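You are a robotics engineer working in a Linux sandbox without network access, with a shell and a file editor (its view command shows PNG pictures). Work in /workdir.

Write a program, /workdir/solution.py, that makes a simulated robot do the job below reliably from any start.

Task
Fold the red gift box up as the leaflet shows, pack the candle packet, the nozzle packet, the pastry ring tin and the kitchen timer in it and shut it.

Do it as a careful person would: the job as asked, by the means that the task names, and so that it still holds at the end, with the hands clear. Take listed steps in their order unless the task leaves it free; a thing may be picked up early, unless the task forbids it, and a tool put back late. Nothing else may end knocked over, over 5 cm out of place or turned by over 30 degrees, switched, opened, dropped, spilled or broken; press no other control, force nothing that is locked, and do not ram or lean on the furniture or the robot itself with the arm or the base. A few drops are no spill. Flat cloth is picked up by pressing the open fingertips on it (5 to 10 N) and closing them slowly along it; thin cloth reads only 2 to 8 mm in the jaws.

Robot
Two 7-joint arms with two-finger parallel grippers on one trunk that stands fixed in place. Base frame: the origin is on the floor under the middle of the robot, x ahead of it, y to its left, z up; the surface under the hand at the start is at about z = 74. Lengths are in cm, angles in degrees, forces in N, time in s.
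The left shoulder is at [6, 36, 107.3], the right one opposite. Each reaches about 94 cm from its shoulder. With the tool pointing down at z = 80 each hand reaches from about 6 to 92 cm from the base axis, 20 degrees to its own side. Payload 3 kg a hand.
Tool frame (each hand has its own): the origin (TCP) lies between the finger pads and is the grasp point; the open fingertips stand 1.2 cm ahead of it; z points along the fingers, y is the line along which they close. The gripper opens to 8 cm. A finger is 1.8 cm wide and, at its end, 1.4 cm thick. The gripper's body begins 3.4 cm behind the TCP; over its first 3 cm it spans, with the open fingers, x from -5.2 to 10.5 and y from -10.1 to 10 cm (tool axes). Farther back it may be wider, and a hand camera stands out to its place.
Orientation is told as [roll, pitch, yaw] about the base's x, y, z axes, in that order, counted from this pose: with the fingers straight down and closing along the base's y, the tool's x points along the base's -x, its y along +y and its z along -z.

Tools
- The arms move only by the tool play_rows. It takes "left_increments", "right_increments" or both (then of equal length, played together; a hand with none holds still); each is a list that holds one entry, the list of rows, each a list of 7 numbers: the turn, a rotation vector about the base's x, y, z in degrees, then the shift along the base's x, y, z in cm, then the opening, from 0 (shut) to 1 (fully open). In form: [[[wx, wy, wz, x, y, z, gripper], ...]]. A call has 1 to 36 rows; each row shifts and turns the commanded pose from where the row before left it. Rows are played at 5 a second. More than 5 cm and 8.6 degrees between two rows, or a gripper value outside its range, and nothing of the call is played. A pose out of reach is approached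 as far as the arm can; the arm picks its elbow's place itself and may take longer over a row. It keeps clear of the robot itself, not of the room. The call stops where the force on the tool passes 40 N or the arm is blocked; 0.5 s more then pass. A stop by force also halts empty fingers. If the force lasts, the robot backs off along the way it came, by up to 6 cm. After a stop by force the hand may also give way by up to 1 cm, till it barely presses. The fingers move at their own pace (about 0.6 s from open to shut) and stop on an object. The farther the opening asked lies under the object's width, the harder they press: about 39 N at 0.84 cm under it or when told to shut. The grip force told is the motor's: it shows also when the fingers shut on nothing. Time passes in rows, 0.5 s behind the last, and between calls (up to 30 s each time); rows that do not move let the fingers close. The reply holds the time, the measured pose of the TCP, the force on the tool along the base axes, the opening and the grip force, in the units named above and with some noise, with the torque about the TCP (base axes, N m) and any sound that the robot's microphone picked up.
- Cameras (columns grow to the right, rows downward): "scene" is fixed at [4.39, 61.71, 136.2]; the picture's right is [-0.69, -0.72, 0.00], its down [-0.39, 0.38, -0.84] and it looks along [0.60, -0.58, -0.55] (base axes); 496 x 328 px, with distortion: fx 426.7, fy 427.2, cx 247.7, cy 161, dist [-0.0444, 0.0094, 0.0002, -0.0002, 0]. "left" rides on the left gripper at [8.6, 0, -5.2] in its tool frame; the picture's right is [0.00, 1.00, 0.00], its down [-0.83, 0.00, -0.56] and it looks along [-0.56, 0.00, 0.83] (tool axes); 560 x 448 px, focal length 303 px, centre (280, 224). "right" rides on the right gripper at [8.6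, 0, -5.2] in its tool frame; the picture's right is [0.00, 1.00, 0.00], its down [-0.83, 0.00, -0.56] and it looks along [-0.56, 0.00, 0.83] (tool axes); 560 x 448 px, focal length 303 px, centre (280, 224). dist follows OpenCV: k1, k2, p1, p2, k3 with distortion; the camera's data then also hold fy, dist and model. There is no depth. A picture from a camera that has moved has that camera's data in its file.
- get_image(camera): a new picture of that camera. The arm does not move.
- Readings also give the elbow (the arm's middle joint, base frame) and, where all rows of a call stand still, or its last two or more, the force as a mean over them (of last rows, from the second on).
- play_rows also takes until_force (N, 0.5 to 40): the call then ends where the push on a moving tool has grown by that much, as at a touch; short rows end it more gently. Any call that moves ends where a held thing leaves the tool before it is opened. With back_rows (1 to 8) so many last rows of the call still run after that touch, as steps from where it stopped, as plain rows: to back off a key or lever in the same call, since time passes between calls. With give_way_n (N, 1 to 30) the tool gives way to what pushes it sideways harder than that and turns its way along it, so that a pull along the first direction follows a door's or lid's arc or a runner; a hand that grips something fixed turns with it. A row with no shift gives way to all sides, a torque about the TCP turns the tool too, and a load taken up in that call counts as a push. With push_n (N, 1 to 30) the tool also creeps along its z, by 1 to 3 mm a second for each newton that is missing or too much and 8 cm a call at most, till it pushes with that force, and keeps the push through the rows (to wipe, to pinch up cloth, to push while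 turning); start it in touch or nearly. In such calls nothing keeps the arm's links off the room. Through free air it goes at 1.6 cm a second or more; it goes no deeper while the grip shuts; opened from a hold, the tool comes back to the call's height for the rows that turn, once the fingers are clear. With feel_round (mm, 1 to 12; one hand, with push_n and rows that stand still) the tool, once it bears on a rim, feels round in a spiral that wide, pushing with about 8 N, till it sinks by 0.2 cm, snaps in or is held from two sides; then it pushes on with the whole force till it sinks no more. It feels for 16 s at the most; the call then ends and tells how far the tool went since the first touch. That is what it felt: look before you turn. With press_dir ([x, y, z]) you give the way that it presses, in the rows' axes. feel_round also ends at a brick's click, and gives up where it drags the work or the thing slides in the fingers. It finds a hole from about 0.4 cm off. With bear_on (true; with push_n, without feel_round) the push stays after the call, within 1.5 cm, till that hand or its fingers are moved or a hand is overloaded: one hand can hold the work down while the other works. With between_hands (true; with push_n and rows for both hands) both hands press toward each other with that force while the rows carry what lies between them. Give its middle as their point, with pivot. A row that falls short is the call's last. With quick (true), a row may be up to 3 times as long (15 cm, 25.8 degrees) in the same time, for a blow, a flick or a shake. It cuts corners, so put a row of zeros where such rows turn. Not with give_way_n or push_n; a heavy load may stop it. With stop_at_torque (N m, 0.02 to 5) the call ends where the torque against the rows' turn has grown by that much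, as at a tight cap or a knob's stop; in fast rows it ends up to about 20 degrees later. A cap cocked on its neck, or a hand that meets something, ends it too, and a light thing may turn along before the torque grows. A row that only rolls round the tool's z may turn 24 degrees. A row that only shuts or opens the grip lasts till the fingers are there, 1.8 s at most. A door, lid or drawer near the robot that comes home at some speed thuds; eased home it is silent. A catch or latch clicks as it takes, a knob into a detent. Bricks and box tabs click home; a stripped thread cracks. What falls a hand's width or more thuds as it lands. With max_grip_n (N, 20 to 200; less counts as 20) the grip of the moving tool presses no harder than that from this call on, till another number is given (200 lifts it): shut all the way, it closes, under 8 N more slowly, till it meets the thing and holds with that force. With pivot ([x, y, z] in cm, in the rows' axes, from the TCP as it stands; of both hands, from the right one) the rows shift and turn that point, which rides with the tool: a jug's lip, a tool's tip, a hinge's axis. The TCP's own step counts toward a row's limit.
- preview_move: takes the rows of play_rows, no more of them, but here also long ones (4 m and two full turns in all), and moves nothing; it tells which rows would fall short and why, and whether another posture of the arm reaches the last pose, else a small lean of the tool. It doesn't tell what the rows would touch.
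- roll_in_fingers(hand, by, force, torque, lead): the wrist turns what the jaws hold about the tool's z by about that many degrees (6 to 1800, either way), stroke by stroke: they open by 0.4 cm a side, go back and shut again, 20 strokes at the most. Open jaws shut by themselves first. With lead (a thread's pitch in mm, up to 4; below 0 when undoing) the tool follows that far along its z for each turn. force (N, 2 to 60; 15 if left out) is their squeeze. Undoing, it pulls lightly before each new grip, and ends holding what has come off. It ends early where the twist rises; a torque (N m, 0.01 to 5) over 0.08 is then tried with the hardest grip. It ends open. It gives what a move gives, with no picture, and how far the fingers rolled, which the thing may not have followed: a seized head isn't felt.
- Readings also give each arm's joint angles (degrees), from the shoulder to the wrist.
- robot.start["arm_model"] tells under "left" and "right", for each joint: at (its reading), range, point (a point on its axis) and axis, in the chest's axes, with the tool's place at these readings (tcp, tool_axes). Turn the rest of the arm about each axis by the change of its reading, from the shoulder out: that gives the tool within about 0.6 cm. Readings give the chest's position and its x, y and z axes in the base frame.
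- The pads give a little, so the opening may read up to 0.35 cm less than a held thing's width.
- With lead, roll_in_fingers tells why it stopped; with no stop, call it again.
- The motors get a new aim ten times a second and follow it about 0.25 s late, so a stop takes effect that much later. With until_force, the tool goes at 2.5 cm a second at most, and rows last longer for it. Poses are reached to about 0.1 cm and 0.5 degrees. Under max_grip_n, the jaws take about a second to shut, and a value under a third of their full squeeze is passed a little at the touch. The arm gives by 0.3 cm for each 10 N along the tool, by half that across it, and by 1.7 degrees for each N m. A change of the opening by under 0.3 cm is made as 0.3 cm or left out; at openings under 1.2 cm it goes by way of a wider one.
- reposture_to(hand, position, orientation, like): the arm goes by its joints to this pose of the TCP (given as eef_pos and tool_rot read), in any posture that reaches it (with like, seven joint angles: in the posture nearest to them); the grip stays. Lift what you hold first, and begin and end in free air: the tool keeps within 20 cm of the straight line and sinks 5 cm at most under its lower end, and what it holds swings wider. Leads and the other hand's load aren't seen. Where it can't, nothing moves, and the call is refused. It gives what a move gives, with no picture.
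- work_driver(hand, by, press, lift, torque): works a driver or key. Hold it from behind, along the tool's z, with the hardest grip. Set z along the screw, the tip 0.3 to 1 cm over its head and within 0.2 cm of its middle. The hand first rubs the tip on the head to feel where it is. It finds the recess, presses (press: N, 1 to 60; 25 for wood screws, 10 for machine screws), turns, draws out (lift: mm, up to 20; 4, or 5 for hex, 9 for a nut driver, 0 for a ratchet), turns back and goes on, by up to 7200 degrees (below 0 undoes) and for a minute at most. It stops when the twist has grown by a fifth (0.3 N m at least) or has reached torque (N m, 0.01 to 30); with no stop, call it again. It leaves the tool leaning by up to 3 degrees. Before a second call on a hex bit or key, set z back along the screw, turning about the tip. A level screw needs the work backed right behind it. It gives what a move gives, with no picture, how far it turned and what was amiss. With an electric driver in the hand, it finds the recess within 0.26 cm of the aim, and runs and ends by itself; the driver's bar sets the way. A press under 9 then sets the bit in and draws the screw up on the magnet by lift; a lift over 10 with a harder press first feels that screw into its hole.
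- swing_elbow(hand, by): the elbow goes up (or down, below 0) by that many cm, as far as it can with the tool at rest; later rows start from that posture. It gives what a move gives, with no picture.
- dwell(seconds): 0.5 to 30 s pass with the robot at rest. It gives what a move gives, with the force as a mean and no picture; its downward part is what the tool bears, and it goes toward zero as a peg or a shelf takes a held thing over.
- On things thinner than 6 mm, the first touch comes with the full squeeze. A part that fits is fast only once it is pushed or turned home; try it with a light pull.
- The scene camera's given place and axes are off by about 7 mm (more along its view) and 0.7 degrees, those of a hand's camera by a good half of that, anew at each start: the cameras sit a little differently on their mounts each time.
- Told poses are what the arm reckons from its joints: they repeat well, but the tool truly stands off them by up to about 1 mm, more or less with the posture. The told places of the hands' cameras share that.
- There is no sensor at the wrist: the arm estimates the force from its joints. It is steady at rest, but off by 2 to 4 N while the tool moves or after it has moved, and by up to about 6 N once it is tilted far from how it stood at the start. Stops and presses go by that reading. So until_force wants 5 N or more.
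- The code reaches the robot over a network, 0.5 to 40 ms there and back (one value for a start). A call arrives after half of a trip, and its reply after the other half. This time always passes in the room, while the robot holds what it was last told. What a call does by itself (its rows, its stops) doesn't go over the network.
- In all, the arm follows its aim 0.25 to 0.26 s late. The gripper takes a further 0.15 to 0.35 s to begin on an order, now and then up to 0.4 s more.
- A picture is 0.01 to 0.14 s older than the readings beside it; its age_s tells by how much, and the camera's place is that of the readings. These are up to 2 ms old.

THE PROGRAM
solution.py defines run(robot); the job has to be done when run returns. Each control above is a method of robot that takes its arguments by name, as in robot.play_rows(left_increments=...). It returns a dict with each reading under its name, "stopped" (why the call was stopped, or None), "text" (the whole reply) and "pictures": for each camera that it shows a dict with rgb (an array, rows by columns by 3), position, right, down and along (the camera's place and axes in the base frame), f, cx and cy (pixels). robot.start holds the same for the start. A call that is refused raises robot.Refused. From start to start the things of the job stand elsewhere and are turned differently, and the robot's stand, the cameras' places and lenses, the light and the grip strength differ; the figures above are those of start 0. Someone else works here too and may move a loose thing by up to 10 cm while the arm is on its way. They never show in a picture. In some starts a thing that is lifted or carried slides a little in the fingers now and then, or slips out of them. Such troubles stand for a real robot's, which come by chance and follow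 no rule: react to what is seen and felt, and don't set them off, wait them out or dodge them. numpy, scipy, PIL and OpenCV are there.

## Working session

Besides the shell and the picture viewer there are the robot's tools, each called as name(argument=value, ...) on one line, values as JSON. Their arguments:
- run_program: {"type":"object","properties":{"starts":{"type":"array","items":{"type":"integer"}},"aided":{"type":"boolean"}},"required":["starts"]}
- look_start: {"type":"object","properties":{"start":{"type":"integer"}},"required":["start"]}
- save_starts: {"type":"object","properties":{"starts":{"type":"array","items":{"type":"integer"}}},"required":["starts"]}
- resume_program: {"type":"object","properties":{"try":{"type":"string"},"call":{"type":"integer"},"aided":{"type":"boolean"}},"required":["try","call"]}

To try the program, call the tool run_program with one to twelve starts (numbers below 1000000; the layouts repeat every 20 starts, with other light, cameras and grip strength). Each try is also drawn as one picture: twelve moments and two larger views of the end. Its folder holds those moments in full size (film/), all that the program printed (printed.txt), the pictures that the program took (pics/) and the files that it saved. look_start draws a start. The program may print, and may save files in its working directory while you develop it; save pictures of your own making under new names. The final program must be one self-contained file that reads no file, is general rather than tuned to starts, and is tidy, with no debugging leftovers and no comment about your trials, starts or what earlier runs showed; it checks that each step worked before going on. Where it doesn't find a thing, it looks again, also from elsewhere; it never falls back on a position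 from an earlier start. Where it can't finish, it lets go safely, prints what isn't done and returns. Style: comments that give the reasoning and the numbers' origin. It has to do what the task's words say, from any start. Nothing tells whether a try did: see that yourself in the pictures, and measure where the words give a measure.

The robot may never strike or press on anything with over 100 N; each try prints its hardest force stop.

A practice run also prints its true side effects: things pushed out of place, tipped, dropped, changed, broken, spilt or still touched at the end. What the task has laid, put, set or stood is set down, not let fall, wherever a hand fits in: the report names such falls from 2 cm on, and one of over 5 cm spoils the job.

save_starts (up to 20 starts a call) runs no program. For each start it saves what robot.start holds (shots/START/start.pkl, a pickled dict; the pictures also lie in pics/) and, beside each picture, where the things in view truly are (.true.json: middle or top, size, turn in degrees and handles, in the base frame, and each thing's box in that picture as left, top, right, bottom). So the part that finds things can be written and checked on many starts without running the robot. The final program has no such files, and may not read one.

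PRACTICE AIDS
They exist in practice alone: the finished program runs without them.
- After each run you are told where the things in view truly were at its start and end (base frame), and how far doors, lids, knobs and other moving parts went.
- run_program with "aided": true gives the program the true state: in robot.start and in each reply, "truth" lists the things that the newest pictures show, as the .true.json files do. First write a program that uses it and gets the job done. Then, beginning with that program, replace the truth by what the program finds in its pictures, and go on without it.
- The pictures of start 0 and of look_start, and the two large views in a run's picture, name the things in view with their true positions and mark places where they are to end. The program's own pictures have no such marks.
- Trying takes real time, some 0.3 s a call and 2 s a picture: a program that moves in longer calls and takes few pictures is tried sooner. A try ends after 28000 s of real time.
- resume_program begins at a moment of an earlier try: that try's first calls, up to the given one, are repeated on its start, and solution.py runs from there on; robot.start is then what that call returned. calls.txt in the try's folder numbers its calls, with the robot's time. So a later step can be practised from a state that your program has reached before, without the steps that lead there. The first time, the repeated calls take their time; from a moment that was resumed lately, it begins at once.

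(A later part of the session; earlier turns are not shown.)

```bash
cd /workdir; cat src/e_vision.py; cat ex/v1.py ex/v2.py ex/r5.py
```

```text
# ---------------------------------------------------------------------------------------------
# Vision
# ---------------------------------------------------------------------------------------------
class View:
    """A picture with its camera.  `mount` corrects the camera's told place (cm) and axes (degrees)."""

    def __init__(self, picture, mount, robot_balls=()):
        self.rgb = cv2.GaussianBlur(picture['rgb'].astype(np.float32), (0, 0), 0.7)
        self.told = np.array([picture[k] for k in ('right', 'down', 'along')], float).T
        self.told_place = np.array(picture['position'], float)
        self.focus, self.centre = picture['f'], vec(picture['cx'], picture['cy'])
        self.correct(mount)
        red, green, blue = self.rgb.transpose(2, 0, 1)
        # The card's red is over twice its green and blue; the pink packet, the floor and the
        # table stay well under 1.8 times.
        self.red = red > 1.8 * np.maximum(green, blue) + 4
        self.redness = red - green
        hidden = np.zeros(self.red.shape, np.uint8)
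        for ball in robot_balls:
            depth = (ball[:3] - self.place) @ self.axes[:, 2]
            if depth > ball[3] + 1:
                at = self.project(ball[:3])
                size = self.focus * ball[3] * np.linalg.norm(ball[:3] - self.place) / depth ** 2
                if np.abs(at).max() < 2000:
                    cv2.circle(hidden, (int(at[0]), int(at[1])), int(size), 1, -1)
        self.hidden = hidden.astype(bool) & ~self.red
        self.evidence = np.where(self.red, 1.0, np.where(self.hidden, 0.0, -1.0)).astype(np.float32)

    def correct(self, mount):
        self.place = self.told_place + self.told @ mount[:3]
        self.axes = self.told @ cv2.Rodrigues(np.radians(mount[3:]))[0]

    def project(self, points):
        d = (points - self.place) @ self.axes
        return self.centre + self.focus * d[..., :2] / np.maximum(d[..., 2:], 0.5)

    def on_plane(self, pixels, z):
        """Where the rays through the pixels meet a level plane."""
        xy = (np.asarray(pixels, float) - self.centre) / self.focus
        rays = xy @ self.axes[:, :2].T + self.axes[:, 2]
        return self.place + rays * (z - self.place[2]) / np.minimum(rays[..., 2:], -0.05)

    def sample(self, image, pixels):
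        """Interpolated values at an (n, m, 2) array of pixels; NaN outside the picture."""
        x, y = pixels.astype(np.float32).transpose(2, 0, 1)
        return cv2.remap(image, x, y, cv2.INTER_LINEAR, borderValue=(np.nan,) * 3)

    def face(self, frame, points):
        """Points of a panel, on the face that is turned to the camera."""
        R, t = frame
        return (points + UP * np.sign((self.place - t) @ R[:, 2]) * CARD / 2) @ R.T + t

    def silhouette(self, frames):
        mask = np.zeros(self.red.shape, np.uint8)
        for name, panel in PANELS.items():
            corners = self.project(self.face(frames[name], panel[3]))
            cv2.fillPoly(mask, [np.round(corners * 8).astype(np.int32)], 1, shift=3)
        return mask


def _rim(outline, step=0.5):
    """Points along a panel's outline, clear of its corners, and their tangents."""
    points, tangents = [], []
    for a, b in zip(outline, np.roll(outline, -1, 0)):
        n = int(np.linalg.norm(b - a) / step) - 1
        points += [a + (b - a) * (k + 1) / (n + 1) for k in range(n)]
        tangents += [unit(b - a)] * max(n, 0)
    return np.reshape(points, (-1, 3)), np.reshape(tangents, (-1, 3))


RIMS = {name: _rim(panel[3]) for name, panel in PANELS.items()}


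def overlap(views, box):
    """Red pixels that the box would cover, less the other pixels that it would cover."""
    frames = panel_frames(box)
    return sum(float(view.evidence[view.silhouette(frames) > 0].sum()) for view in views)


def rough_fit(views, box, free):
    """Climb to the best overlap, in steps that halve from 4 cm, 12 degrees of yaw, 24 of a crease."""
    best = overlap(views, box)
    for scale in (1, 0.5, 0.25, 0.12):
        improved = True
        while improved:
            improved = False
            for key in free:
                for step in np.array((1, -1)) * scale * {'x': 4, 'y': 4, 'yaw': 12}.get(key, 24):
                    trial = dict(box, **{key: box[key] + step})
                    # A crease has to earn its move, so that one that is out of sight stays put.
                    score = overlap(views, trial) if key in POSE or -8 < trial[key] < 130 else -np.inf
                    if score > best + (1 if key in POSE else 25):
                        box, best, improved = trial, score, True
    return box


def rim_pixels(view, frames, along=0.0):
    return view.project(np.vstack([view.face(frames[name], points + along * tangents)
                                   for name, (points, tangents) in RIMS.items()]))


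def match_edges(view, box, reach):
    """For the rim points on the box's silhouette: the nearby edge of the red area in the picture.

    Returns their indices, their outward normals, the edges' pixels, and how many were in sight.
    """
    frames = panel_frames(box)
    at = rim_pixels(view, frames)
    normal = (rim_pixels(view, frames, 0.1) - at)[:, ::-1] * (1, -1)
    normal /= np.linalg.norm(normal, axis=1, keepdims=True) + 1e-9
    mask = view.silhouette(frames).astype(np.float32)

    def across(image, offsets):
        return view.sample(image, at[:, None] + normal[:, None] * np.asarray(offsets, float)[:, None])

    sides = across(mask, (-2.5, 2.5))
    normal *= np.where(sides[:, :1] < sides[:, 1:], -1, 1)
    on_rim = (across(mask, (-5, -2.5)).min(1) > 0.9) & (across(mask, (2.5, 5, 8)).max(1) < 0.1)
    on_rim &= across(view.hidden.astype(np.float32), (0, 3)).max(1) < 0.1
    offsets = np.arange(-reach, reach + 0.1, 0.5)
    fall = np.nan_to_num(across(view.redness, offsets - 1) - across(view.redness, offsets + 1))
    is_edge = (across(view.evidence, offsets - 2.5) > 0) & (across(view.evidence, offsets + 2.5) < 0)
    peak = np.where(is_edge, fall, 0).argmax(1)
    near_peak = np.clip(fall, 0, None) ** 2 * (np.abs(offsets - offsets[peak, None]) <= 1.5)
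    shift = near_peak @ offsets / (near_peak.sum(1) + 1e-9)
    found = np.flatnonzero(on_rim & is_edge.any(1) & (fall[np.arange(len(at)), peak] > 8))
    return found, normal[found], (at + normal * shift[:, None])[found], int(on_rim.sum())


def fine_fit(views, start, spread, build):
    """Least squares on the silhouette's edges.

    `build` turns the unknowns into a box, `spread` says how far each may be from `start`.
    Returns the unknowns and the share of the rim in sight that lies within 2 pixels of an edge.
    """
    x = np.array(start, float)
    for reach in (9, 7, 5, 4, 3, 3):
        box = build(x)
        matches = [match_edges(view, box, reach) for view in views]

        def misses(unknowns):
            frames = panel_frames(build(unknowns))
            return np.concatenate([((rim_pixels(view, frames)[i] - edge) * normal).sum(1)
                                   for view, (i, normal, edge, _) in zip(views, matches)])

        miss = misses(x)
        J = np.array([(misses(x + 0.02 * e) - miss) / 0.02 for e in np.eye(len(x))]).T
        # Neighbouring points err together, so each counts as if it were 3 pixels uncertain.
        weight = 1 / (1 + (miss / (0.3 * reach)) ** 2) / 9
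        prior = 1 / np.square(spread)
        x -= np.linalg.solve(J.T * weight @ J + np.diag(prior), J.T * weight @ miss + prior * (x - start))
    return x, np.sum(np.abs(misses(x)) < 2) / max(60, sum(m[3] for m in matches))


def fit_box(views, box, creases=()):
    """The box's place and the named creases as the views show them, and the fit's quality."""
    free = POSE + tuple(creases)
    box = rough_fit(views, box, free)
    x, quality = fine_fit(views, [box[key] for key in free], [3, 3, 8] + [15] * len(creases),
                          lambda x: dict(box, **dict(zip(free, x))))
    return dict(box, **dict(zip(free, x))), quality


def find_blank(views):
    """The flat blank, from the largest red patch on the table; None if there is none."""
    patches = []
    for view in views:
        count, labels, stats, _ = cv2.connectedComponentsWithStats(view.red.astype(np.uint8))
        if count > 1:
            pixels = np.argwhere(labels == 1 + stats[1:, cv2.CC_STAT_AREA].argmax())[:, ::-1]
            patches.append(view.on_plane(pixels[::7], TABLE + CARD)[:, :2])
    points = max(patches, key=len, default=())
    if len(points) < 500:
        return None
    long_way = np.linalg.eigh(np.cov(points.T))[1][:, 1]
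    # The middle of the blank's area lies 6.5 cm from the base's middle, toward the lid.
    guesses = [flat_box(*(points.mean(0) + 6.5 * d), wrap(heading(d) - 90)) for d in (long_way, -long_way)]
    return max((rough_fit(views, guess, POSE) for guess in guesses), key=lambda box: overlap(views, box))


def calibrate(views, box):
    """Fit the blank and both cameras' mounts together; `views` maps a hand to its views.

    The blank is flat, of known shape and seen with the wrists turned differently, which fixes all
    six errors of a mount.  The task puts them near 0.4 cm and 0.4 degrees.
    """
    def build(x):
        for hand, mount in zip(HANDS, (x[3:9], x[9:])):
            for view in views[hand]:
                view.correct(mount)
        return flat_box(*x[:3])

    x, quality = fine_fit(views['left'] + views['right'], [box[key] for key in POSE] + [0] * 12,
                          [3, 3, 8] + [0.4] * 12, build)
    return build(x), {'left': x[3:9], 'right': x[9:]}, quality
import pickle,glob,sys,numpy as np,cv2,tools
def load(i): return pickle.load(open(glob.glob(f'/workdir/runs/05[56]_start{i}/**/survey.pkl',recursive=True)[0],'rb'))
if __name__=='__main__':
    rows=[]
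    for i in map(int,sys.argv[1:]):
        out,T,st=load(i); rows.append(np.hstack([cv2.resize(p['rgb'][:,:,::-1],None,fx=.62,fy=.62,interpolation=cv2.INTER_AREA) for h,p,_ in out]))
    cv2.imwrite('/workdir/v/a.png',np.vstack(rows)); print({k:(v if k!='rgb' else v.shape) for k,v in out[0][1].items()})
import sys,time; sys.path.insert(0,'/workdir/ex')
from v1 import load
exec(''.join(open('/workdir/src/%s.py'%f).read() for f in ('a_head','b_box','e_vision')))
np.set_printoptions(precision=2,suppress=True,linewidth=200)
def fingers(p,R,w=8): return np.array([[*(p+R@vec(0,s*(w/2+y),z)),r] for s in(1,-1) for y,z,r in((.6,.4,1.4),(.9,-1,1.6),(1.3,-2.4,1.9))])
def cal(i):
    out,T,st=load(i); views={h:[View(p,np.zeros(6),fingers(*m)) for g,p,m in out if g==h] for h in HANDS}
    b=find_blank([views['left'][0],views['right'][0]]); b2,m,q=calibrate(views,b); return b,b2,m,q,views,T
if __name__=='__main__':
  acc=[]
  for i in range(10):
    t0=time.time(); b,b2,m,q,views,T=cal(i); t=T['red gift box']; tr=vec(*t['centre'][:2],wrap(t['yaw']-180))
    print(i,vec(*[b[k] for k in POSE])-tr,vec(*[b2[k] for k in POSE])-tr,m['left'],m['right'],round(q,2),round(time.time()-t0,1))
    R,c=box_frame(b2); uu,vv=np.meshgrid(np.arange(-14,14,.04),np.arange(-34,20,.04),indexing='ij'); P=np.dstack([uu,vv,uu*0+.3])@R.T+c
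    for v in (views['left'][1],views['right'][1]):
        im=v.sample(v.rgb,v.project(P)); im[np.linalg.norm(P-v.place,axis=2)>42]=np.nan; acc.append(im.astype(np.float16))
  im=np.nan_to_num(np.array([np.nanmean(np.array([a[k] for a in acc],np.float32),0) for k in range(acc[0].shape[0])])); im=np.clip(im*1.4,0,255).astype(np.uint8)[:,:,::-1].copy()
  for n,p in PANELS.items():
    o=p[3]; 
    if o[:,0].max()>0: cv2.polylines(im,[np.round(np.c_[(o[:,1]+34)/.04,(np.maximum(o[:,0],0)+14)/.04]*8).astype(np.int32)],True,(0,255,0),1,shift=3)
  cv2.imwrite('/workdir/v/a.png',im)
import pickle
def run(robot):
    b=Bot(robot); b.frame(); out=[]
    def look():
        for h in ('left','right'):
            p=b.look(h); out.append((h,p,b.meas(h)))
    def cam(p,R): Q=R@R0; return (A(*p)-Q@A(8.6,0,-5.2),Q,1)
    b.go(left=cam((44,14,116),ry(22)),right=cam((44,-26,116),ry(22))); look()
    b.go(left=b.pose((0,14,26),rx(-10)@RL,1),right=b.pose((0,-26,26),rx(10)@RR,1)); look()
    pickle.dump((out,b.T,{k:v for k,v in robot.start.items() if k not in('pictures','truth')}),open('survey.pkl','wb'))
```

```bash
cd /workdir; cat ex/lib.py ex/arms.py ex/kin.py
```

```text
import time
import numpy as np, cv2
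from scipy.spatial.transform import Rotation as Rot, Slerp
R0=np.diag([-1.,1,-1])
def rx(a): return Rot.from_euler('x',a,degrees=True).as_matrix()
def ry(a): return Rot.from_euler('y',a,degrees=True).as_matrix()
def rz(a): return Rot.from_euler('z',a,degrees=True).as_matrix()
def A(*a): return np.array(a,float)
class Bot:
    def __init__(s,robot):
        s.r=robot; s.last=robot.start; s.cmd={}; s.T={}; s.n=0
        for h in ('left','right'):
            p,R=s.meas(h); s.cmd[h]=(p,R,min(1,s.last[h+'_grip_width']/8))
        s.note(robot.start)
    def note(s,o):
        t=o.get('truth')
        if t:
            if isinstance(t,dict): t=t.get('things',t)
            for x in t: s.T[x['name'].replace('red gift box ','')]=dict(x,n=s.n)
    def meas(s,h):
        o=s.last
        return np.array(o[h+'_eef_pos'],float), Rot.from_euler('xyz',o[h+'_tool_rot'],degrees=True).as_matrix()@R0
    def F(s,h): return np.array(s.last[h+'_ft_force'])
    def frame(s):
        b=s.T['red gift box']; s.c=A(b['centre'][0],b['centre'][1],74.0); s.B=rz(b['yaw']-180)
    def W(s,p): return s.c+s.B@np.array(p,float)
    def L(s,p): return s.B.T@(np.array(p,float)-s.c)
    def rows(s,h,poses):
        p,R,g=s.cmd[h]; out=[]
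        for q,Q,g in poses:
            out.append([*Rot.from_matrix(Q@R.T).as_rotvec(degrees=True),*(q-p),float(np.clip(g,0,1))]); p,R=q,Q
        return [[float(x) for x in r] for r in out]
    def play(s,poses,**kw):
        n=max(len(v) for v in poses.values())
        poses={h:list(v)+[v[-1]]*(n-len(v)) for h,v in poses.items()}
        for i in range(0,n,36):
            a={h+'_increments':[s.rows(h,v[i:i+36])] for h,v in poses.items()}
            o=s.r.play_rows(**a,**kw); s.n+=1; s.last=o; s.note(o)
            cl=clearance(o)
            if cl[0]<2.5: print('  CLEAR',s.n,cl)
            for h,v in poses.items():
                s.cmd[h]=v[i:i+36][-1]
                err=np.linalg.norm(s.meas(h)[0]-s.cmd[h][0])
                extra=[l for l in o['text'].split('\n') if not l.startswith(('left_','right_','clock','chest','left joints','right joints')) and 'as much as' not in l and 'stops so far' not in l]
                if any(extra) and h==list(poses)[0]: print('  NOTE',s.n,h,round(err,2),' | '.join(extra)[:200])
                if o['stopped'] or 'push_n' in kw or err>1.6: s.cmd[h]=(*s.meas(h),s.cmd[h][2])
            if o['stopped']:
                if 'until_force' not in kw and ABORT: s.st('STOP'); s.angles(); raise SystemExit
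                break
        return o
    def line(s,a,b,step=4.,turn=8.):
        ang=np.degrees(Rot.from_matrix(b[1]@a[1].T).magnitude())
        n=int(max(1,np.ceil(np.linalg.norm(b[0]-a[0])/step),np.ceil(ang/turn)))
        sl=Slerp([0,1],Rot.from_matrix([a[1],b[1]]))
        return [(a[0]+(b[0]-a[0])*k/n,sl(k/n).as_matrix(),a[2]+(b[2]-a[2])*k/n) for k in range(1,n+1)]
    def via(s,h,pts,step=4.,turn=8.):
        out=[]; a=s.cmd[h]
        for b in pts: out+=s.line(a,b,step,turn); a=b
        return out
    def sync(s,h): s.cmd[h]=(*s.meas(h),s.cmd[h][2])
    def go(s,left=None,right=None,step=4.,turn=8.,**kw):
        P={h:s.via(h,v if isinstance(v,list) else [v],step,turn) for h,v in (('left',left),('right',right)) if v is not None}
        return s.play(P,**kw)
    def pose(s,p,R,g,off=(0,0,1.2)):
        """box-frame point p is met by tool-frame point off; R is the tool's turn from straight down, box frame"""
        Q=s.B@R@R0
        return (s.W(p)-Q@np.array(off,float),Q,g)
    def tip(s,h,off=(0,0,1.2)):
        p,R=s.meas(h); return s.L(p+R@np.array(off,float))
    def look(s,c):
        o=s.r.get_image(camera=c); s.n+=1; s.note(o); return o['pictures'][c]
    def angles(s,tag=''):
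        b=s.T['red gift box']
        print(tag,'#%d'%s.n,'| box',np.round(s.L(b['centre']),1),b['yaw'],b['tilt'],' '.join(''.join(w[0] for w in k.split()).upper()+('w' if 'wing' in k else '')+'=%g'%v['now'] for k,v in s.T.items() if 'now' in v and v['n']==s.n and abs(v['now'])>0.4))
    def st(s,tag=''):
        print(tag,'t',s.last['clock'],*[f"{h[0]} {np.round(s.tip(h),2)} F {np.round(s.B.T@s.F(h),1)} w {s.last[h+'_grip_width']}" for h in ('left','right')])
ABORT=True
np.set_printoptions(precision=2,suppress=True,linewidth=200)
def survey(b):
    b.go(left=b.pose((-6,14,28),rz(0),1),right=b.pose((-6,-16,28),rz(0),1))
    b.look('left'); b.look('right'); print(len([k for k,v in b.T.items() if v['n']==b.n and 'now' in v]),'hinges')
def hold(b,h,p,R,g,N=24):
    b.go(**{h:b.pose((p[0],p[1],1.4),R,g)},step=3); b.sync(h)
    b.go(**{h:b.pose((p[0],p[1],-.5),R,g)},step=.3,until_force=6); b.sync(h)
    b.play({h:[b.cmd[h]]*6},push_n=N,bear_on=True,press_dir=[0,0,-1])

def cs(a): return A(np.cos(np.radians(a)),np.sin(np.radians(a)))
RL,RR=rz(-90),rz(90)
def release(b,h,z=9):
    t=b.tip(h); p,R,g=b.cmd[h]
    b.go(**{h:[(p+A(0,0,2),R,g)]},step=2.5); b.sync(h); p,R,g=b.cmd[h]; t=b.tip(h)
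    b.go(**{h:(p+A(0,0,z-t[2]),R,g)},step=2.5)
def dwell(b,t):
    o=b.r.dwell(seconds=t); b.n+=1; b.last=o; b.note(o)
def yawof(R): return np.degrees(np.arctan2(R[1,1],R[0,1]))
def grab(b,h):
    p,R=b.meas(h); b.anchor=(h,b.L(p),yawof(R)-yawof(b.B))
def track(b):
    h,q,a=b.anchor; p,R=b.meas(h)
    b.B=rz(yawof(R)-a-90); c=p-b.B@q; b.c=A(c[0],c[1],74.)

def drag(b,h,c,yaw):
    hh,q,a=b.anchor; p,R,g=b.cmd[h]
    D=rz(yaw)@b.B.T; goal=A(c[0],c[1],74)+rz(yaw)@q; goal[2]=p[2]
    b.go(**{h:(goal,D@R,g)},step=1,turn=3,push_n=18)
    b.play({h:[b.cmd[h]]*5},push_n=20,bear_on=True); track(b); b.angles('dragged')
def _dh(a,d,al,q):
    ca,sa,c,s=np.cos(al),np.sin(al),np.cos(q),np.sin(q)
    return np.array([[c,-s,0,a],[s*ca,c*ca,-sa,-d*sa],[s*sa,c*sa,ca,d*ca],[0,0,0,1]])
_H=np.pi/2
_DH=[(0,33.3,0),(0,0,-_H),(0,31.6,_H),(8.25,0,_H),(-8.25,38.4,-_H),(0,0,_H),(8.8,0,_H)]
_SP={0:[(0,0,0,6),(0,-7,0,6),(0,0,-12,6),(0,0,-18,6)],1:[(0,0,7,6),(0,-6,0,6),(0,-12,0,6),(0,-17,0,6)],2:[(0,0,-12,6),(0,0,-6,6),(8.25,0,0,5.7),(8.25,5.5,0,5.7),(4,3,-2,5.7)],
3:[(0,0,0,5.7),(0,0,5.5,5.7),(-8.25,6,0,5.7),(-8.25,10,0,5.7),(-4,3,3,5.7)],
4:[(0,0,-22,5.7),(0,3,-19,5.3),(0,6,-15,4.3),(0,8,-10,3.8),(0,8.5,-5,4.2),(0,8,0,5.2),(0,5,0,5.2)],
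5:[(0,0,0,5),(0,0,2,5),(8.8,0,0,4.7),(8.8,4,0,4.6),(8.8,-3,0,4.6),(4.4,1.5,0,5)],
6:[(0,0,7.5,4.6),(4.3,4.3,8,3.2)]}
def spheres(o,h):
    a=np.radians(o[h+'_joint angles'])*[-1,1,-1,1,-1,1,-1]; q=[-a[0],a[1],-a[2],-a[3],-a[4],np.pi-a[5],np.pi/4-a[6]]
    T=np.diag([1.,-1 if h=='left' else 1,1,1]); T[:3,3]=(6,36 if h=='left' else -36,74); out=[]
    for i,(x,d,al) in enumerate(_DH):
        T=T@_dh(x,d,al,q[i])
        for s in _SP.get(i,[]): out.append([*(T@[*s[:3],1])[:3],s[3],i+1])
    p=np.array(o[h+'_eef_pos']); R=Rot.from_euler('xyz',o[h+'_tool_rot'],degrees=True).as_matrix()@R0
    for y in np.linspace(-7.6,7.6,6):
        for z in (-5.8,-8.5): out.append([*(p+R@[0,y,z]),2.5,8])
    out+= [[*(p+R@[9,0,-6.5]),2.2,9],[*(p+R@[5,0,-8]),2,9],[*(p+R@[-3.8,0,-5.4]),2,11],[*(p+R@[-3.8,0,-7.3]),2,11],[*p,1.5,10]]
    return np.array(out),(T@[0,0,21.04,1])[:3]-p
def clearance(o):
    a,_=spheres(o,'left'); c,_=spheres(o,'right')
    d=np.linalg.norm(a[:,None,:3]-c[None,:,:3],axis=2)-a[:,None,3]-c[None,:,3]
    i,j=np.unravel_index(d.argmin(),d.shape); return round(float(d.min()),1),int(a[i,4]),int(c[j,4])
class Arm:
    def __init__(s,m,chest):
        s.at=np.array(m['at']); s.lo,s.hi=np.array(m['range']).T
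        s.P=np.array(m['point'])+chest; s.a=np.array(m['axis']); s.a/=np.linalg.norm(s.a,axis=1)[:,None]
        s.t=np.array(m['tcp'])+chest; s.R=Rot.from_matrix(np.array(m['tool_axes']).T).as_matrix()
        s.K=np.array([np.cross(np.eye(3),a) for a in s.a])
    def fk(s,q):
        n=len(q); R=np.tile(np.eye(3),(n,1,1)); t=np.zeros((n,3)); P=np.empty((n,7,3)); X=np.empty((n,7,3)); d=np.radians(q-s.at)
        for i in range(7):
            P[:,i]=R@s.P[i]+t; X[:,i]=R@s.a[i]
            R=R@(np.eye(3)+np.sin(d[:,i,None,None])*s.K[i]+(1-np.cos(d[:,i,None,None]))*(s.K[i]@s.K[i])); t=P[:,i]-R@s.P[i]
        return R@s.t+t,R@s.R,P,X
    def ik(s,q,p,R,n=4):
        for k in range(n):
            a,Q,P,X=s.fk(q); e=np.c_[(p-a)/30,Rot.from_matrix(R@Q.transpose(0,2,1)).as_rotvec()]; err=np.linalg.norm(e,axis=1)
            if err.max()<1e-3: break
            J=np.concatenate([np.cross(X,a[:,None]-P)/30,X],2); e*=np.minimum(1,.4/(err+1e-9))[:,None]
            step=J@np.linalg.solve(J.transpose(0,2,1)@J+1e-3*np.eye(6),e[...,None])
            q=np.clip(q+np.degrees(step[...,0]),s.lo,s.hi)
        return q,err
    def margin(s,q): return np.minimum(q-s.lo,s.hi-q).min(1)
    def postures(s,pose,n=150):
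        q,err=s.ik(np.random.default_rng(0).uniform(s.lo+20,s.hi-20,(n,7)),*pose[:2],40); return q[err<5e-3]
    def follow(s,q,poses):
        m=s.margin(q); Q=[]
        for p in poses:
            q,err=s.ik(q,*p[:2],5); m=np.minimum(m,np.where(err<.01,s.margin(q),-err*30)); Q.append(q)
        return np.array(Q),m
```

```bash
cd /workdir; cat ex/s2.py ex/s3.py ex/click.py
```

```text
SG={'left':1,'right':-1}; OTHER={'left':'right','right':'left'}; ACROSS={'left':RL,'right':RR}
def lean(h,a): return rx(-a*SG[h])@ACROSS[h]
def press(b,h,p,N=24,g=1,a=22):
    b.frame(); hold(b,h,p,lean(h,a),g,N); b.frame()
def prep(b):
    b.frame()
    b.go(left=b.pose((-14,12,32),rz(0),1),right=b.pose((-14,-14,32),rz(0),1)); b.look('left'); b.look('right')
    b.go(left=(A(50,0,92),RL@R0,1),right=(A(50,-30,92),RR@R0,1))
    b.last=b.r.swing_elbow(hand='right',by=-12); b.n+=1; b.sync('right')
def lift_side(b,h,s,top=56,bite=.7,hu=0,hg=1):
    b.frame(); v=6*SG[h]; name='right side' if s<0 else 'left side'; y=s*SG[h]
    press(b,OTHER[h],(hu,-2.5*SG[h]),g=hg)
    off=(0,-1.4*y,1.2); P=lambda r,z:b.pose((s*(7.65+r),v,z),ry(-1*s)@lean(h,0),0,off)
    def pr(): V and print('   %s%s=%s'%(np.round(b.tip(h,off)[[0,2]],2),np.round(b.F(h)[[0,2]],1),b.T[name]['now']),np.round(b.L(b.T['red gift box']['centre'])[0],1),b.F(OTHER[h]))
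    b.go(**{h:[P(2,8),P(2,1.2)]},step=3); b.sync(h)
    b.go(**{h:P(2,-.3)},step=.3,until_force=5); z=b.tip(h,off)[2]-.3-.12
    b.go(**{h:[P(2,1),P(5.4,1),P(5.4,z+.4)]},step=1.5); b.sync(h)
    b.play({h:b.via(h,[P(5.3,z),P(4.9-bite,z)],step=.25)}); pr()
    b.play({h:[P(4.9*cs(a)[0]-bite,z+4.9*cs(a)[1]) for a in (2,4,7,10,13,16,19,22,24)]}); pr()
    dwell(b,2); pr()
    b.go(**{h:[P(4.5,1),P(5.6,.8),P(5.6,3)]},step=.5); b.angles('A')
    off=(0,4*y,1.2); P=lambda r,z:b.pose((s*(7.65+r),v,z),ry(2.6*s)@lean(h,0),1,off)
    b.go(**{h:[P(5.5,3),P(5.5,3),P(5.5,3),P(5.5,.2)]},step=2); b.sync(h)
    b.play({h:b.via(h,[P(5.3,.2),P(4.4,.2)],step=.25)}); pr()
    b.play({h:[P(4.9*cs(a)[0]-np.interp(a,[25,55],[.5,.3]),.2+4.9*(cs(a)[1]-.12)) for a in (9,12,15,18,22,26,*range(30,top+1,5))]}); pr()
    dwell(b,2)
    b.go(**{h:[P(3.9,2.9),P(5.5,2.6),P(5.5,8)]},step=1); b.angles('rest')
def side2(b,h,s,over,a0=30):
    off=(0,4*s*SG[h],1.2); b.frame(); v=-5*SG[h]; R=lean(h,0)
    P=lambda r,z:b.pose((s*(7.65+r),v,z),R,1,off)
    def at(a):
        c,n=cs(a)
        if a<=85: return P(4.9*c+.15*n,.15+4.9*n-.9)
        return P(4.0*c+.15*n,.15+4.0*n-.15*c)
    z0=4.9*cs(a0)[1]-.75
    b.go(**{h:[P(5.6,8),P(5.6,z0)]},step=3); b.sync(h)
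    b.play({h:b.via(h,[at(a0)],step=.5)+[at(a) for a in np.linspace(a0,90,12)]}); b.st(); b.angles('90')
    b.play({h:[at(a) for a in np.linspace(90,over,12)[1:]]}); dwell(b,5); b.st(); b.angles('over %d'%over)
    b.play({h:[at(a) for a in np.linspace(over,70,9)[1:]]+[P(2.8,6),P(2.8,8)]}); b.angles('rest')
def near_side(b):
    yaw=yawof(b.B)-90; h='left' if yaw<5 else 'right'; o=OTHER[h]
    b.go(**{h:b.pose((-10,14*SG[h],12),lean(h,0),1),o:b.pose((0,6*SG[o],10),lean(o,22),1)})
    lift_side(b,h,-1)
    release(b,o,7); b.go(**{o:b.pose((0,15*SG[o],7),lean(o,22),1)}); press(b,o,(0,15*SG[o]))
    side2(b,h,-1,154); release(b,o,9)
def carry(b,h,s,c,yaw=0):
    b.frame(); R=ACROSS[h]
    b.go(**{h:[b.pose((s*7.8,0,8),R,.5),b.pose((s*7.8,0,2.6),R,.5)]},step=3); b.sync(h)
    b.play({h:[b.pose((s*7.65,0,2.6),R,0)]},max_grip_n=20); b.angles('pinched')
    b.c=A(c[0],c[1],74); b.B=rz(yaw)
    b.go(**{h:b.pose((s*7.65,0,2.65),R,0)},step=1.5,turn=3); b.angles('carried')
    b.play({h:[b.pose((s*7.65,0,2.65),R,.4)]}); b.go(**{h:b.pose((s*7.65,0,9),R,.4)}); b.angles('let go')
def far_side(b):
    b.frame(); b.go(left=b.pose((3,5,9),lean('left',22),.75),right=b.pose((8,-8,9),RR,1))
    lift_side(b,'right',1,hu=2.9,hg=.75)
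    release(b,'left',9); b.go(left=b.pose((0,16.5,9),lean('left',22),1)); press(b,'left',(0,16.5))
    assert b.T['left side']['now']>15; side2(b,'right',1,158)
def ear(b,h,s,f,over,z=3.5,r=3.9):
    R=ACROSS[h]; Q=R@R0; ex,ey=Q[:2,0],Q[:2,1]; b.frame()
    def P(a,zz=z,gap=0):
        c,n=cs(a); d=A(-s*n,f*c); nrm=A(s*c,f*n)
        corner=.93*np.tanh(4*nrm@ex)*ex+1.7*np.tanh(4*nrm@ey)*ey
        reach=.93*abs(nrm@ex)+1.7*abs(nrm@ey)
        p=A(s*7.65,f*7.82)+(r+.5*corner@d)*d+(.15+reach+gap)*nrm
        return b.pose((p[0],p[1],zz),R,0)
    b.go(**{h:[P(-8,8,1.2),P(-8,z,1.2)]},step=3); b.sync(h)
    b.play({h:[P(a) for a in np.linspace(-5,over,20)]}); dwell(b,5); b.angles('ear over %d'%over)
    b.play({h:[P(a) for a in np.linspace(over,72,8)[1:]]+[P(72,5.5),P(72,8)]}); b.angles('ear rest')
def ears(b):
    ear(b,'right',1,-1,145); ear(b,'right',-1,-1,152)
    b.go(right=b.pose((0,-17,8),lean('right',22),1)); release(b,'left',8); press(b,'right',(0,-17))
    b.go(left=b.pose((0,16.3,8),RL,0))
    ear(b,'left',1,1,145); ear(b,'left',-1,1,152)
V=True
def palm(b,h,v,a=20,N=22):
    b.frame(); R=lean(h,a); vv=v-2.7*SG[h]
    b.go(**{h:[b.pose((0,vv,8),R,0),b.pose((0,vv,2.4),R,0)]},step=3); b.sync(h)
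    b.go(**{h:b.pose((0,vv,.3),R,0)},step=.3,until_force=6); b.sync(h)
    b.play({h:[b.cmd[h]]*6},push_n=N,bear_on=True,press_dir=[0,0,-1]); b.st('palm'); b.angles(); b.frame()
def front_lift(b):
    h='left'; off=(0,-1.4,1.2); P=lambda v,z,t=-1,u=0:b.pose((u,v,z),rx(-t),0,off)
    b.go(left=[P(15,9),P(15,1.2)],step=3); b.sync(h)
    b.go(left=P(15,-.3),step=.3,until_force=5); z=b.tip(h,off)[2]-.3-.12
    b.go(left=[P(15,1),P(19,1),P(19,z+.4)],step=1.5); b.sync(h)
    b.play({h:b.via(h,[P(18.9,z),P(17.85,z)],step=.25)+[P(8.15+r*cs(a)[0],z+r*cs(a)[1]) for a in (1,2,4,6,8,11,14,17,20,22) for r in [np.interp(a,[0,20],[9.7,9.6])]]})
    dwell(b,3); b.st(); b.angles('A')
    b.go(left=[P(18,1.8),P(18.6,.8),P(19.3,.6),P(19.3,3)],step=.6); b.angles('rest')
    off=(0,4,1.2); P=lambda v,z,t=2.6,u=0:b.pose((u,v,z),rx(-t),1,off)
    b.go(left=[P(19.3,3),P(19.3,3),P(19.3,3),P(19.3,.2)],step=2); b.sync(h)
    b.play({h:b.via(h,[P(18.8,.2),P(18.0,.2)],step=.25)}); b.st('bite'); b.angles()
    for aa in ((7,10,13,16,20,24,28),range(32,66,4)):
        b.play({h:[P(8.15+r*cs(a)[0],r*cs(a)[1]-.6,np.interp(a,[25,60],[2.6,20])) for a in aa for r in [np.interp(a,[4,20,40,70],[9.85,9.6,9.4,9.3])]]}); b.st(); b.angles()
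    dwell(b,2)
    b.go(left=[P(14,7,20),P(17,4.5,10),P(18.5,4.5),P(18.5,9)],step=1); b.angles('rest')
def front_roll(b,u=-5):
    h='left'; off=(0,-1.4,1.2); P=lambda v,z,t=20:b.pose((u,v,z),rx(-t),0,off)
    b.go(left=[P(18.5,9),P(18.5,9),P(18.5,3.6)],step=2); b.sync(h)
    arc=lambda f:(7.9-4*cs(f)[1]+.15*cs(f)[0],5.2+4*cs(f)[0]+.15*cs(f)[1])
    for aa in (range(24,65,4),range(68,106,4)):
        b.play({h:b.via(h,[P(8.15+r*cs(a)[0],.15+r*cs(a)[1]) for a in aa for r in [np.interp(a,[24,100],[9.0,8.6])]],step=.8)}); b.st(); b.angles('up')
    b.play({h:[P(*arc(f)) for f in range(40,71,6)]}); b.st(); b.angles('70')
def front_close(b,u=-5,r0=4.7):
    h='left'
    def C(f,r):
        wt=np.interp(f,[70,90,120,150],[45,57,66,69]); c,n=cs(f)
        return 8.15-.67*cs(wt)[1]-r*n+.15*c,5.07+.67*cs(wt)[0]+r*c+.15*n
    P=lambda v,z,t=0:b.pose((u,v,z),rx(-t),0)
    def pr(t): b.st(); b.angles(t+' grip %g'%b.last['left_gripper_force'])
    b.play({h:[P(*(A(*C(70,r))-A(0,.15)),20) for r in np.linspace(2.7,r0,6)]}); pr('slid')
    p,R,g=b.cmd['right']; b.go(right=[(p+b.B@A(0,-1,2),R,g),(p+b.B@A(0,-3.2,4.6),R,g),(p+b.B@A(0,-12,6),R,g)],step=2.6); b.sync('right')
    b.play({h:[P(*(A(*C(f,r0))-A(0,.2)),t) for f,t in zip(np.linspace(70,86,6),np.linspace(20,0,6))]}); pr('86')
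    J=lambda vi,z,w:b.pose((u,vi+w/2,z),np.eye(3),w/8)
    def lead(rows): return [(p,R,rows[min(i+1,len(rows)-1)][2]) for i,(p,R,g) in enumerate(rows)]
    v0,z0=C(86,r0); z0-=.2
    b.play({h:lead([J(v0,z0,(8.8-v0)*k) for k in np.linspace(0,1,16)])},max_grip_n=200); pr('open')
    w=8.8-v0
    b.play({h:[J(v0,z,w) for z in np.linspace(z0,4.2,6)]}); pr('down'); z=4.2
    while b.last['left_gripper_force']<4 and w>3.5:
        w-=.3; b.play({h:[J(v0+(8.8-v0-w)/2,z,w)]*2}); pr('w %.1f'%w)
    w=b.last['left_grip_width']; z=b.tip(h)[2]; vo=b.tip(h)[1]+w/2
    r1=np.hypot(w-.8,5.35-z); f1=90+np.degrees(np.arctan2(5.35-z,w-.8)); print('r,f',r1,f1)
    for ff in np.array_split(np.arange(f1+3,181,3),6):
        rows=[]
        for f in ff:
            vi,z=C(f,r1-np.interp(f,[f1,160],[0.1,.5])); z-=np.interp(f,[90,150],[.2,0]); rows.append(J(vo-(8.25-vi),z,8.25-vi))
        b.play({h:lead(rows)}); pr('f %d'%f)
    p,R,g=b.cmd[h]; b.play({h:[(p,R,0)]*4}); pr('pinch')
    b.go(left=(p+A(0,0,.3),R,0)); pr('up')
    b.go(left=(p-A(0,0,1.2),R,0),step=.25,until_force=12); pr('down'); b.sync(h); p,R,g=b.cmd[h]
    b.play({h:[(p,R,.5)]*4}); b.angles('opened'); b.go(left=(p+A(0,0,8),R,.5)); b.angles('done')
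def run(robot):
    b=Bot(robot); b.frame(); h='left'
    def pr(t): b.st(); b.angles(t+' grip %g'%b.last['left_gripper_force'])
    u=b.tip(h)[0]
    J=lambda z,w,t=0,vo=8.3:b.pose((u,vo-w/2,z),rx(-t),w/8)
    b.go(left=J(1.45,3.5,-5,8.5),step=.3,max_grip_n=200); pr('low')
    b.play({h:[(*J(1.4,w,-5,8.5)[:2],max(0,w-.9)/8) for w in np.linspace(3.5,1.2,10)]+[(*J(1.4,1.2,-5,8.5)[:2],0)]*3}); pr('closing')
    b.sync(h); v=b.tip(h)[1]
    b.go(left=J(1.0,1.7,0,v+.6)); b.play({h:[b.cmd[h]]*2}); pr('loose'); b.sync(h); p,R,g=b.cmd[h]
    o=b.go(left=(p-A(0,0,1.4),R,g),step=.25,until_force=22); pr('down'); print(o['text']); b.sync(h); p,R,g=b.cmd[h]
    b.play({h:[(p+A(0,0,.5),R,.5)]*4}); b.angles('opened'); b.go(left=(p+A(0,0,8),R,.5)); b.angles('done')
    b.go(left=b.pose((-9,-2,14),rz(0),1)); b.look('left')
```

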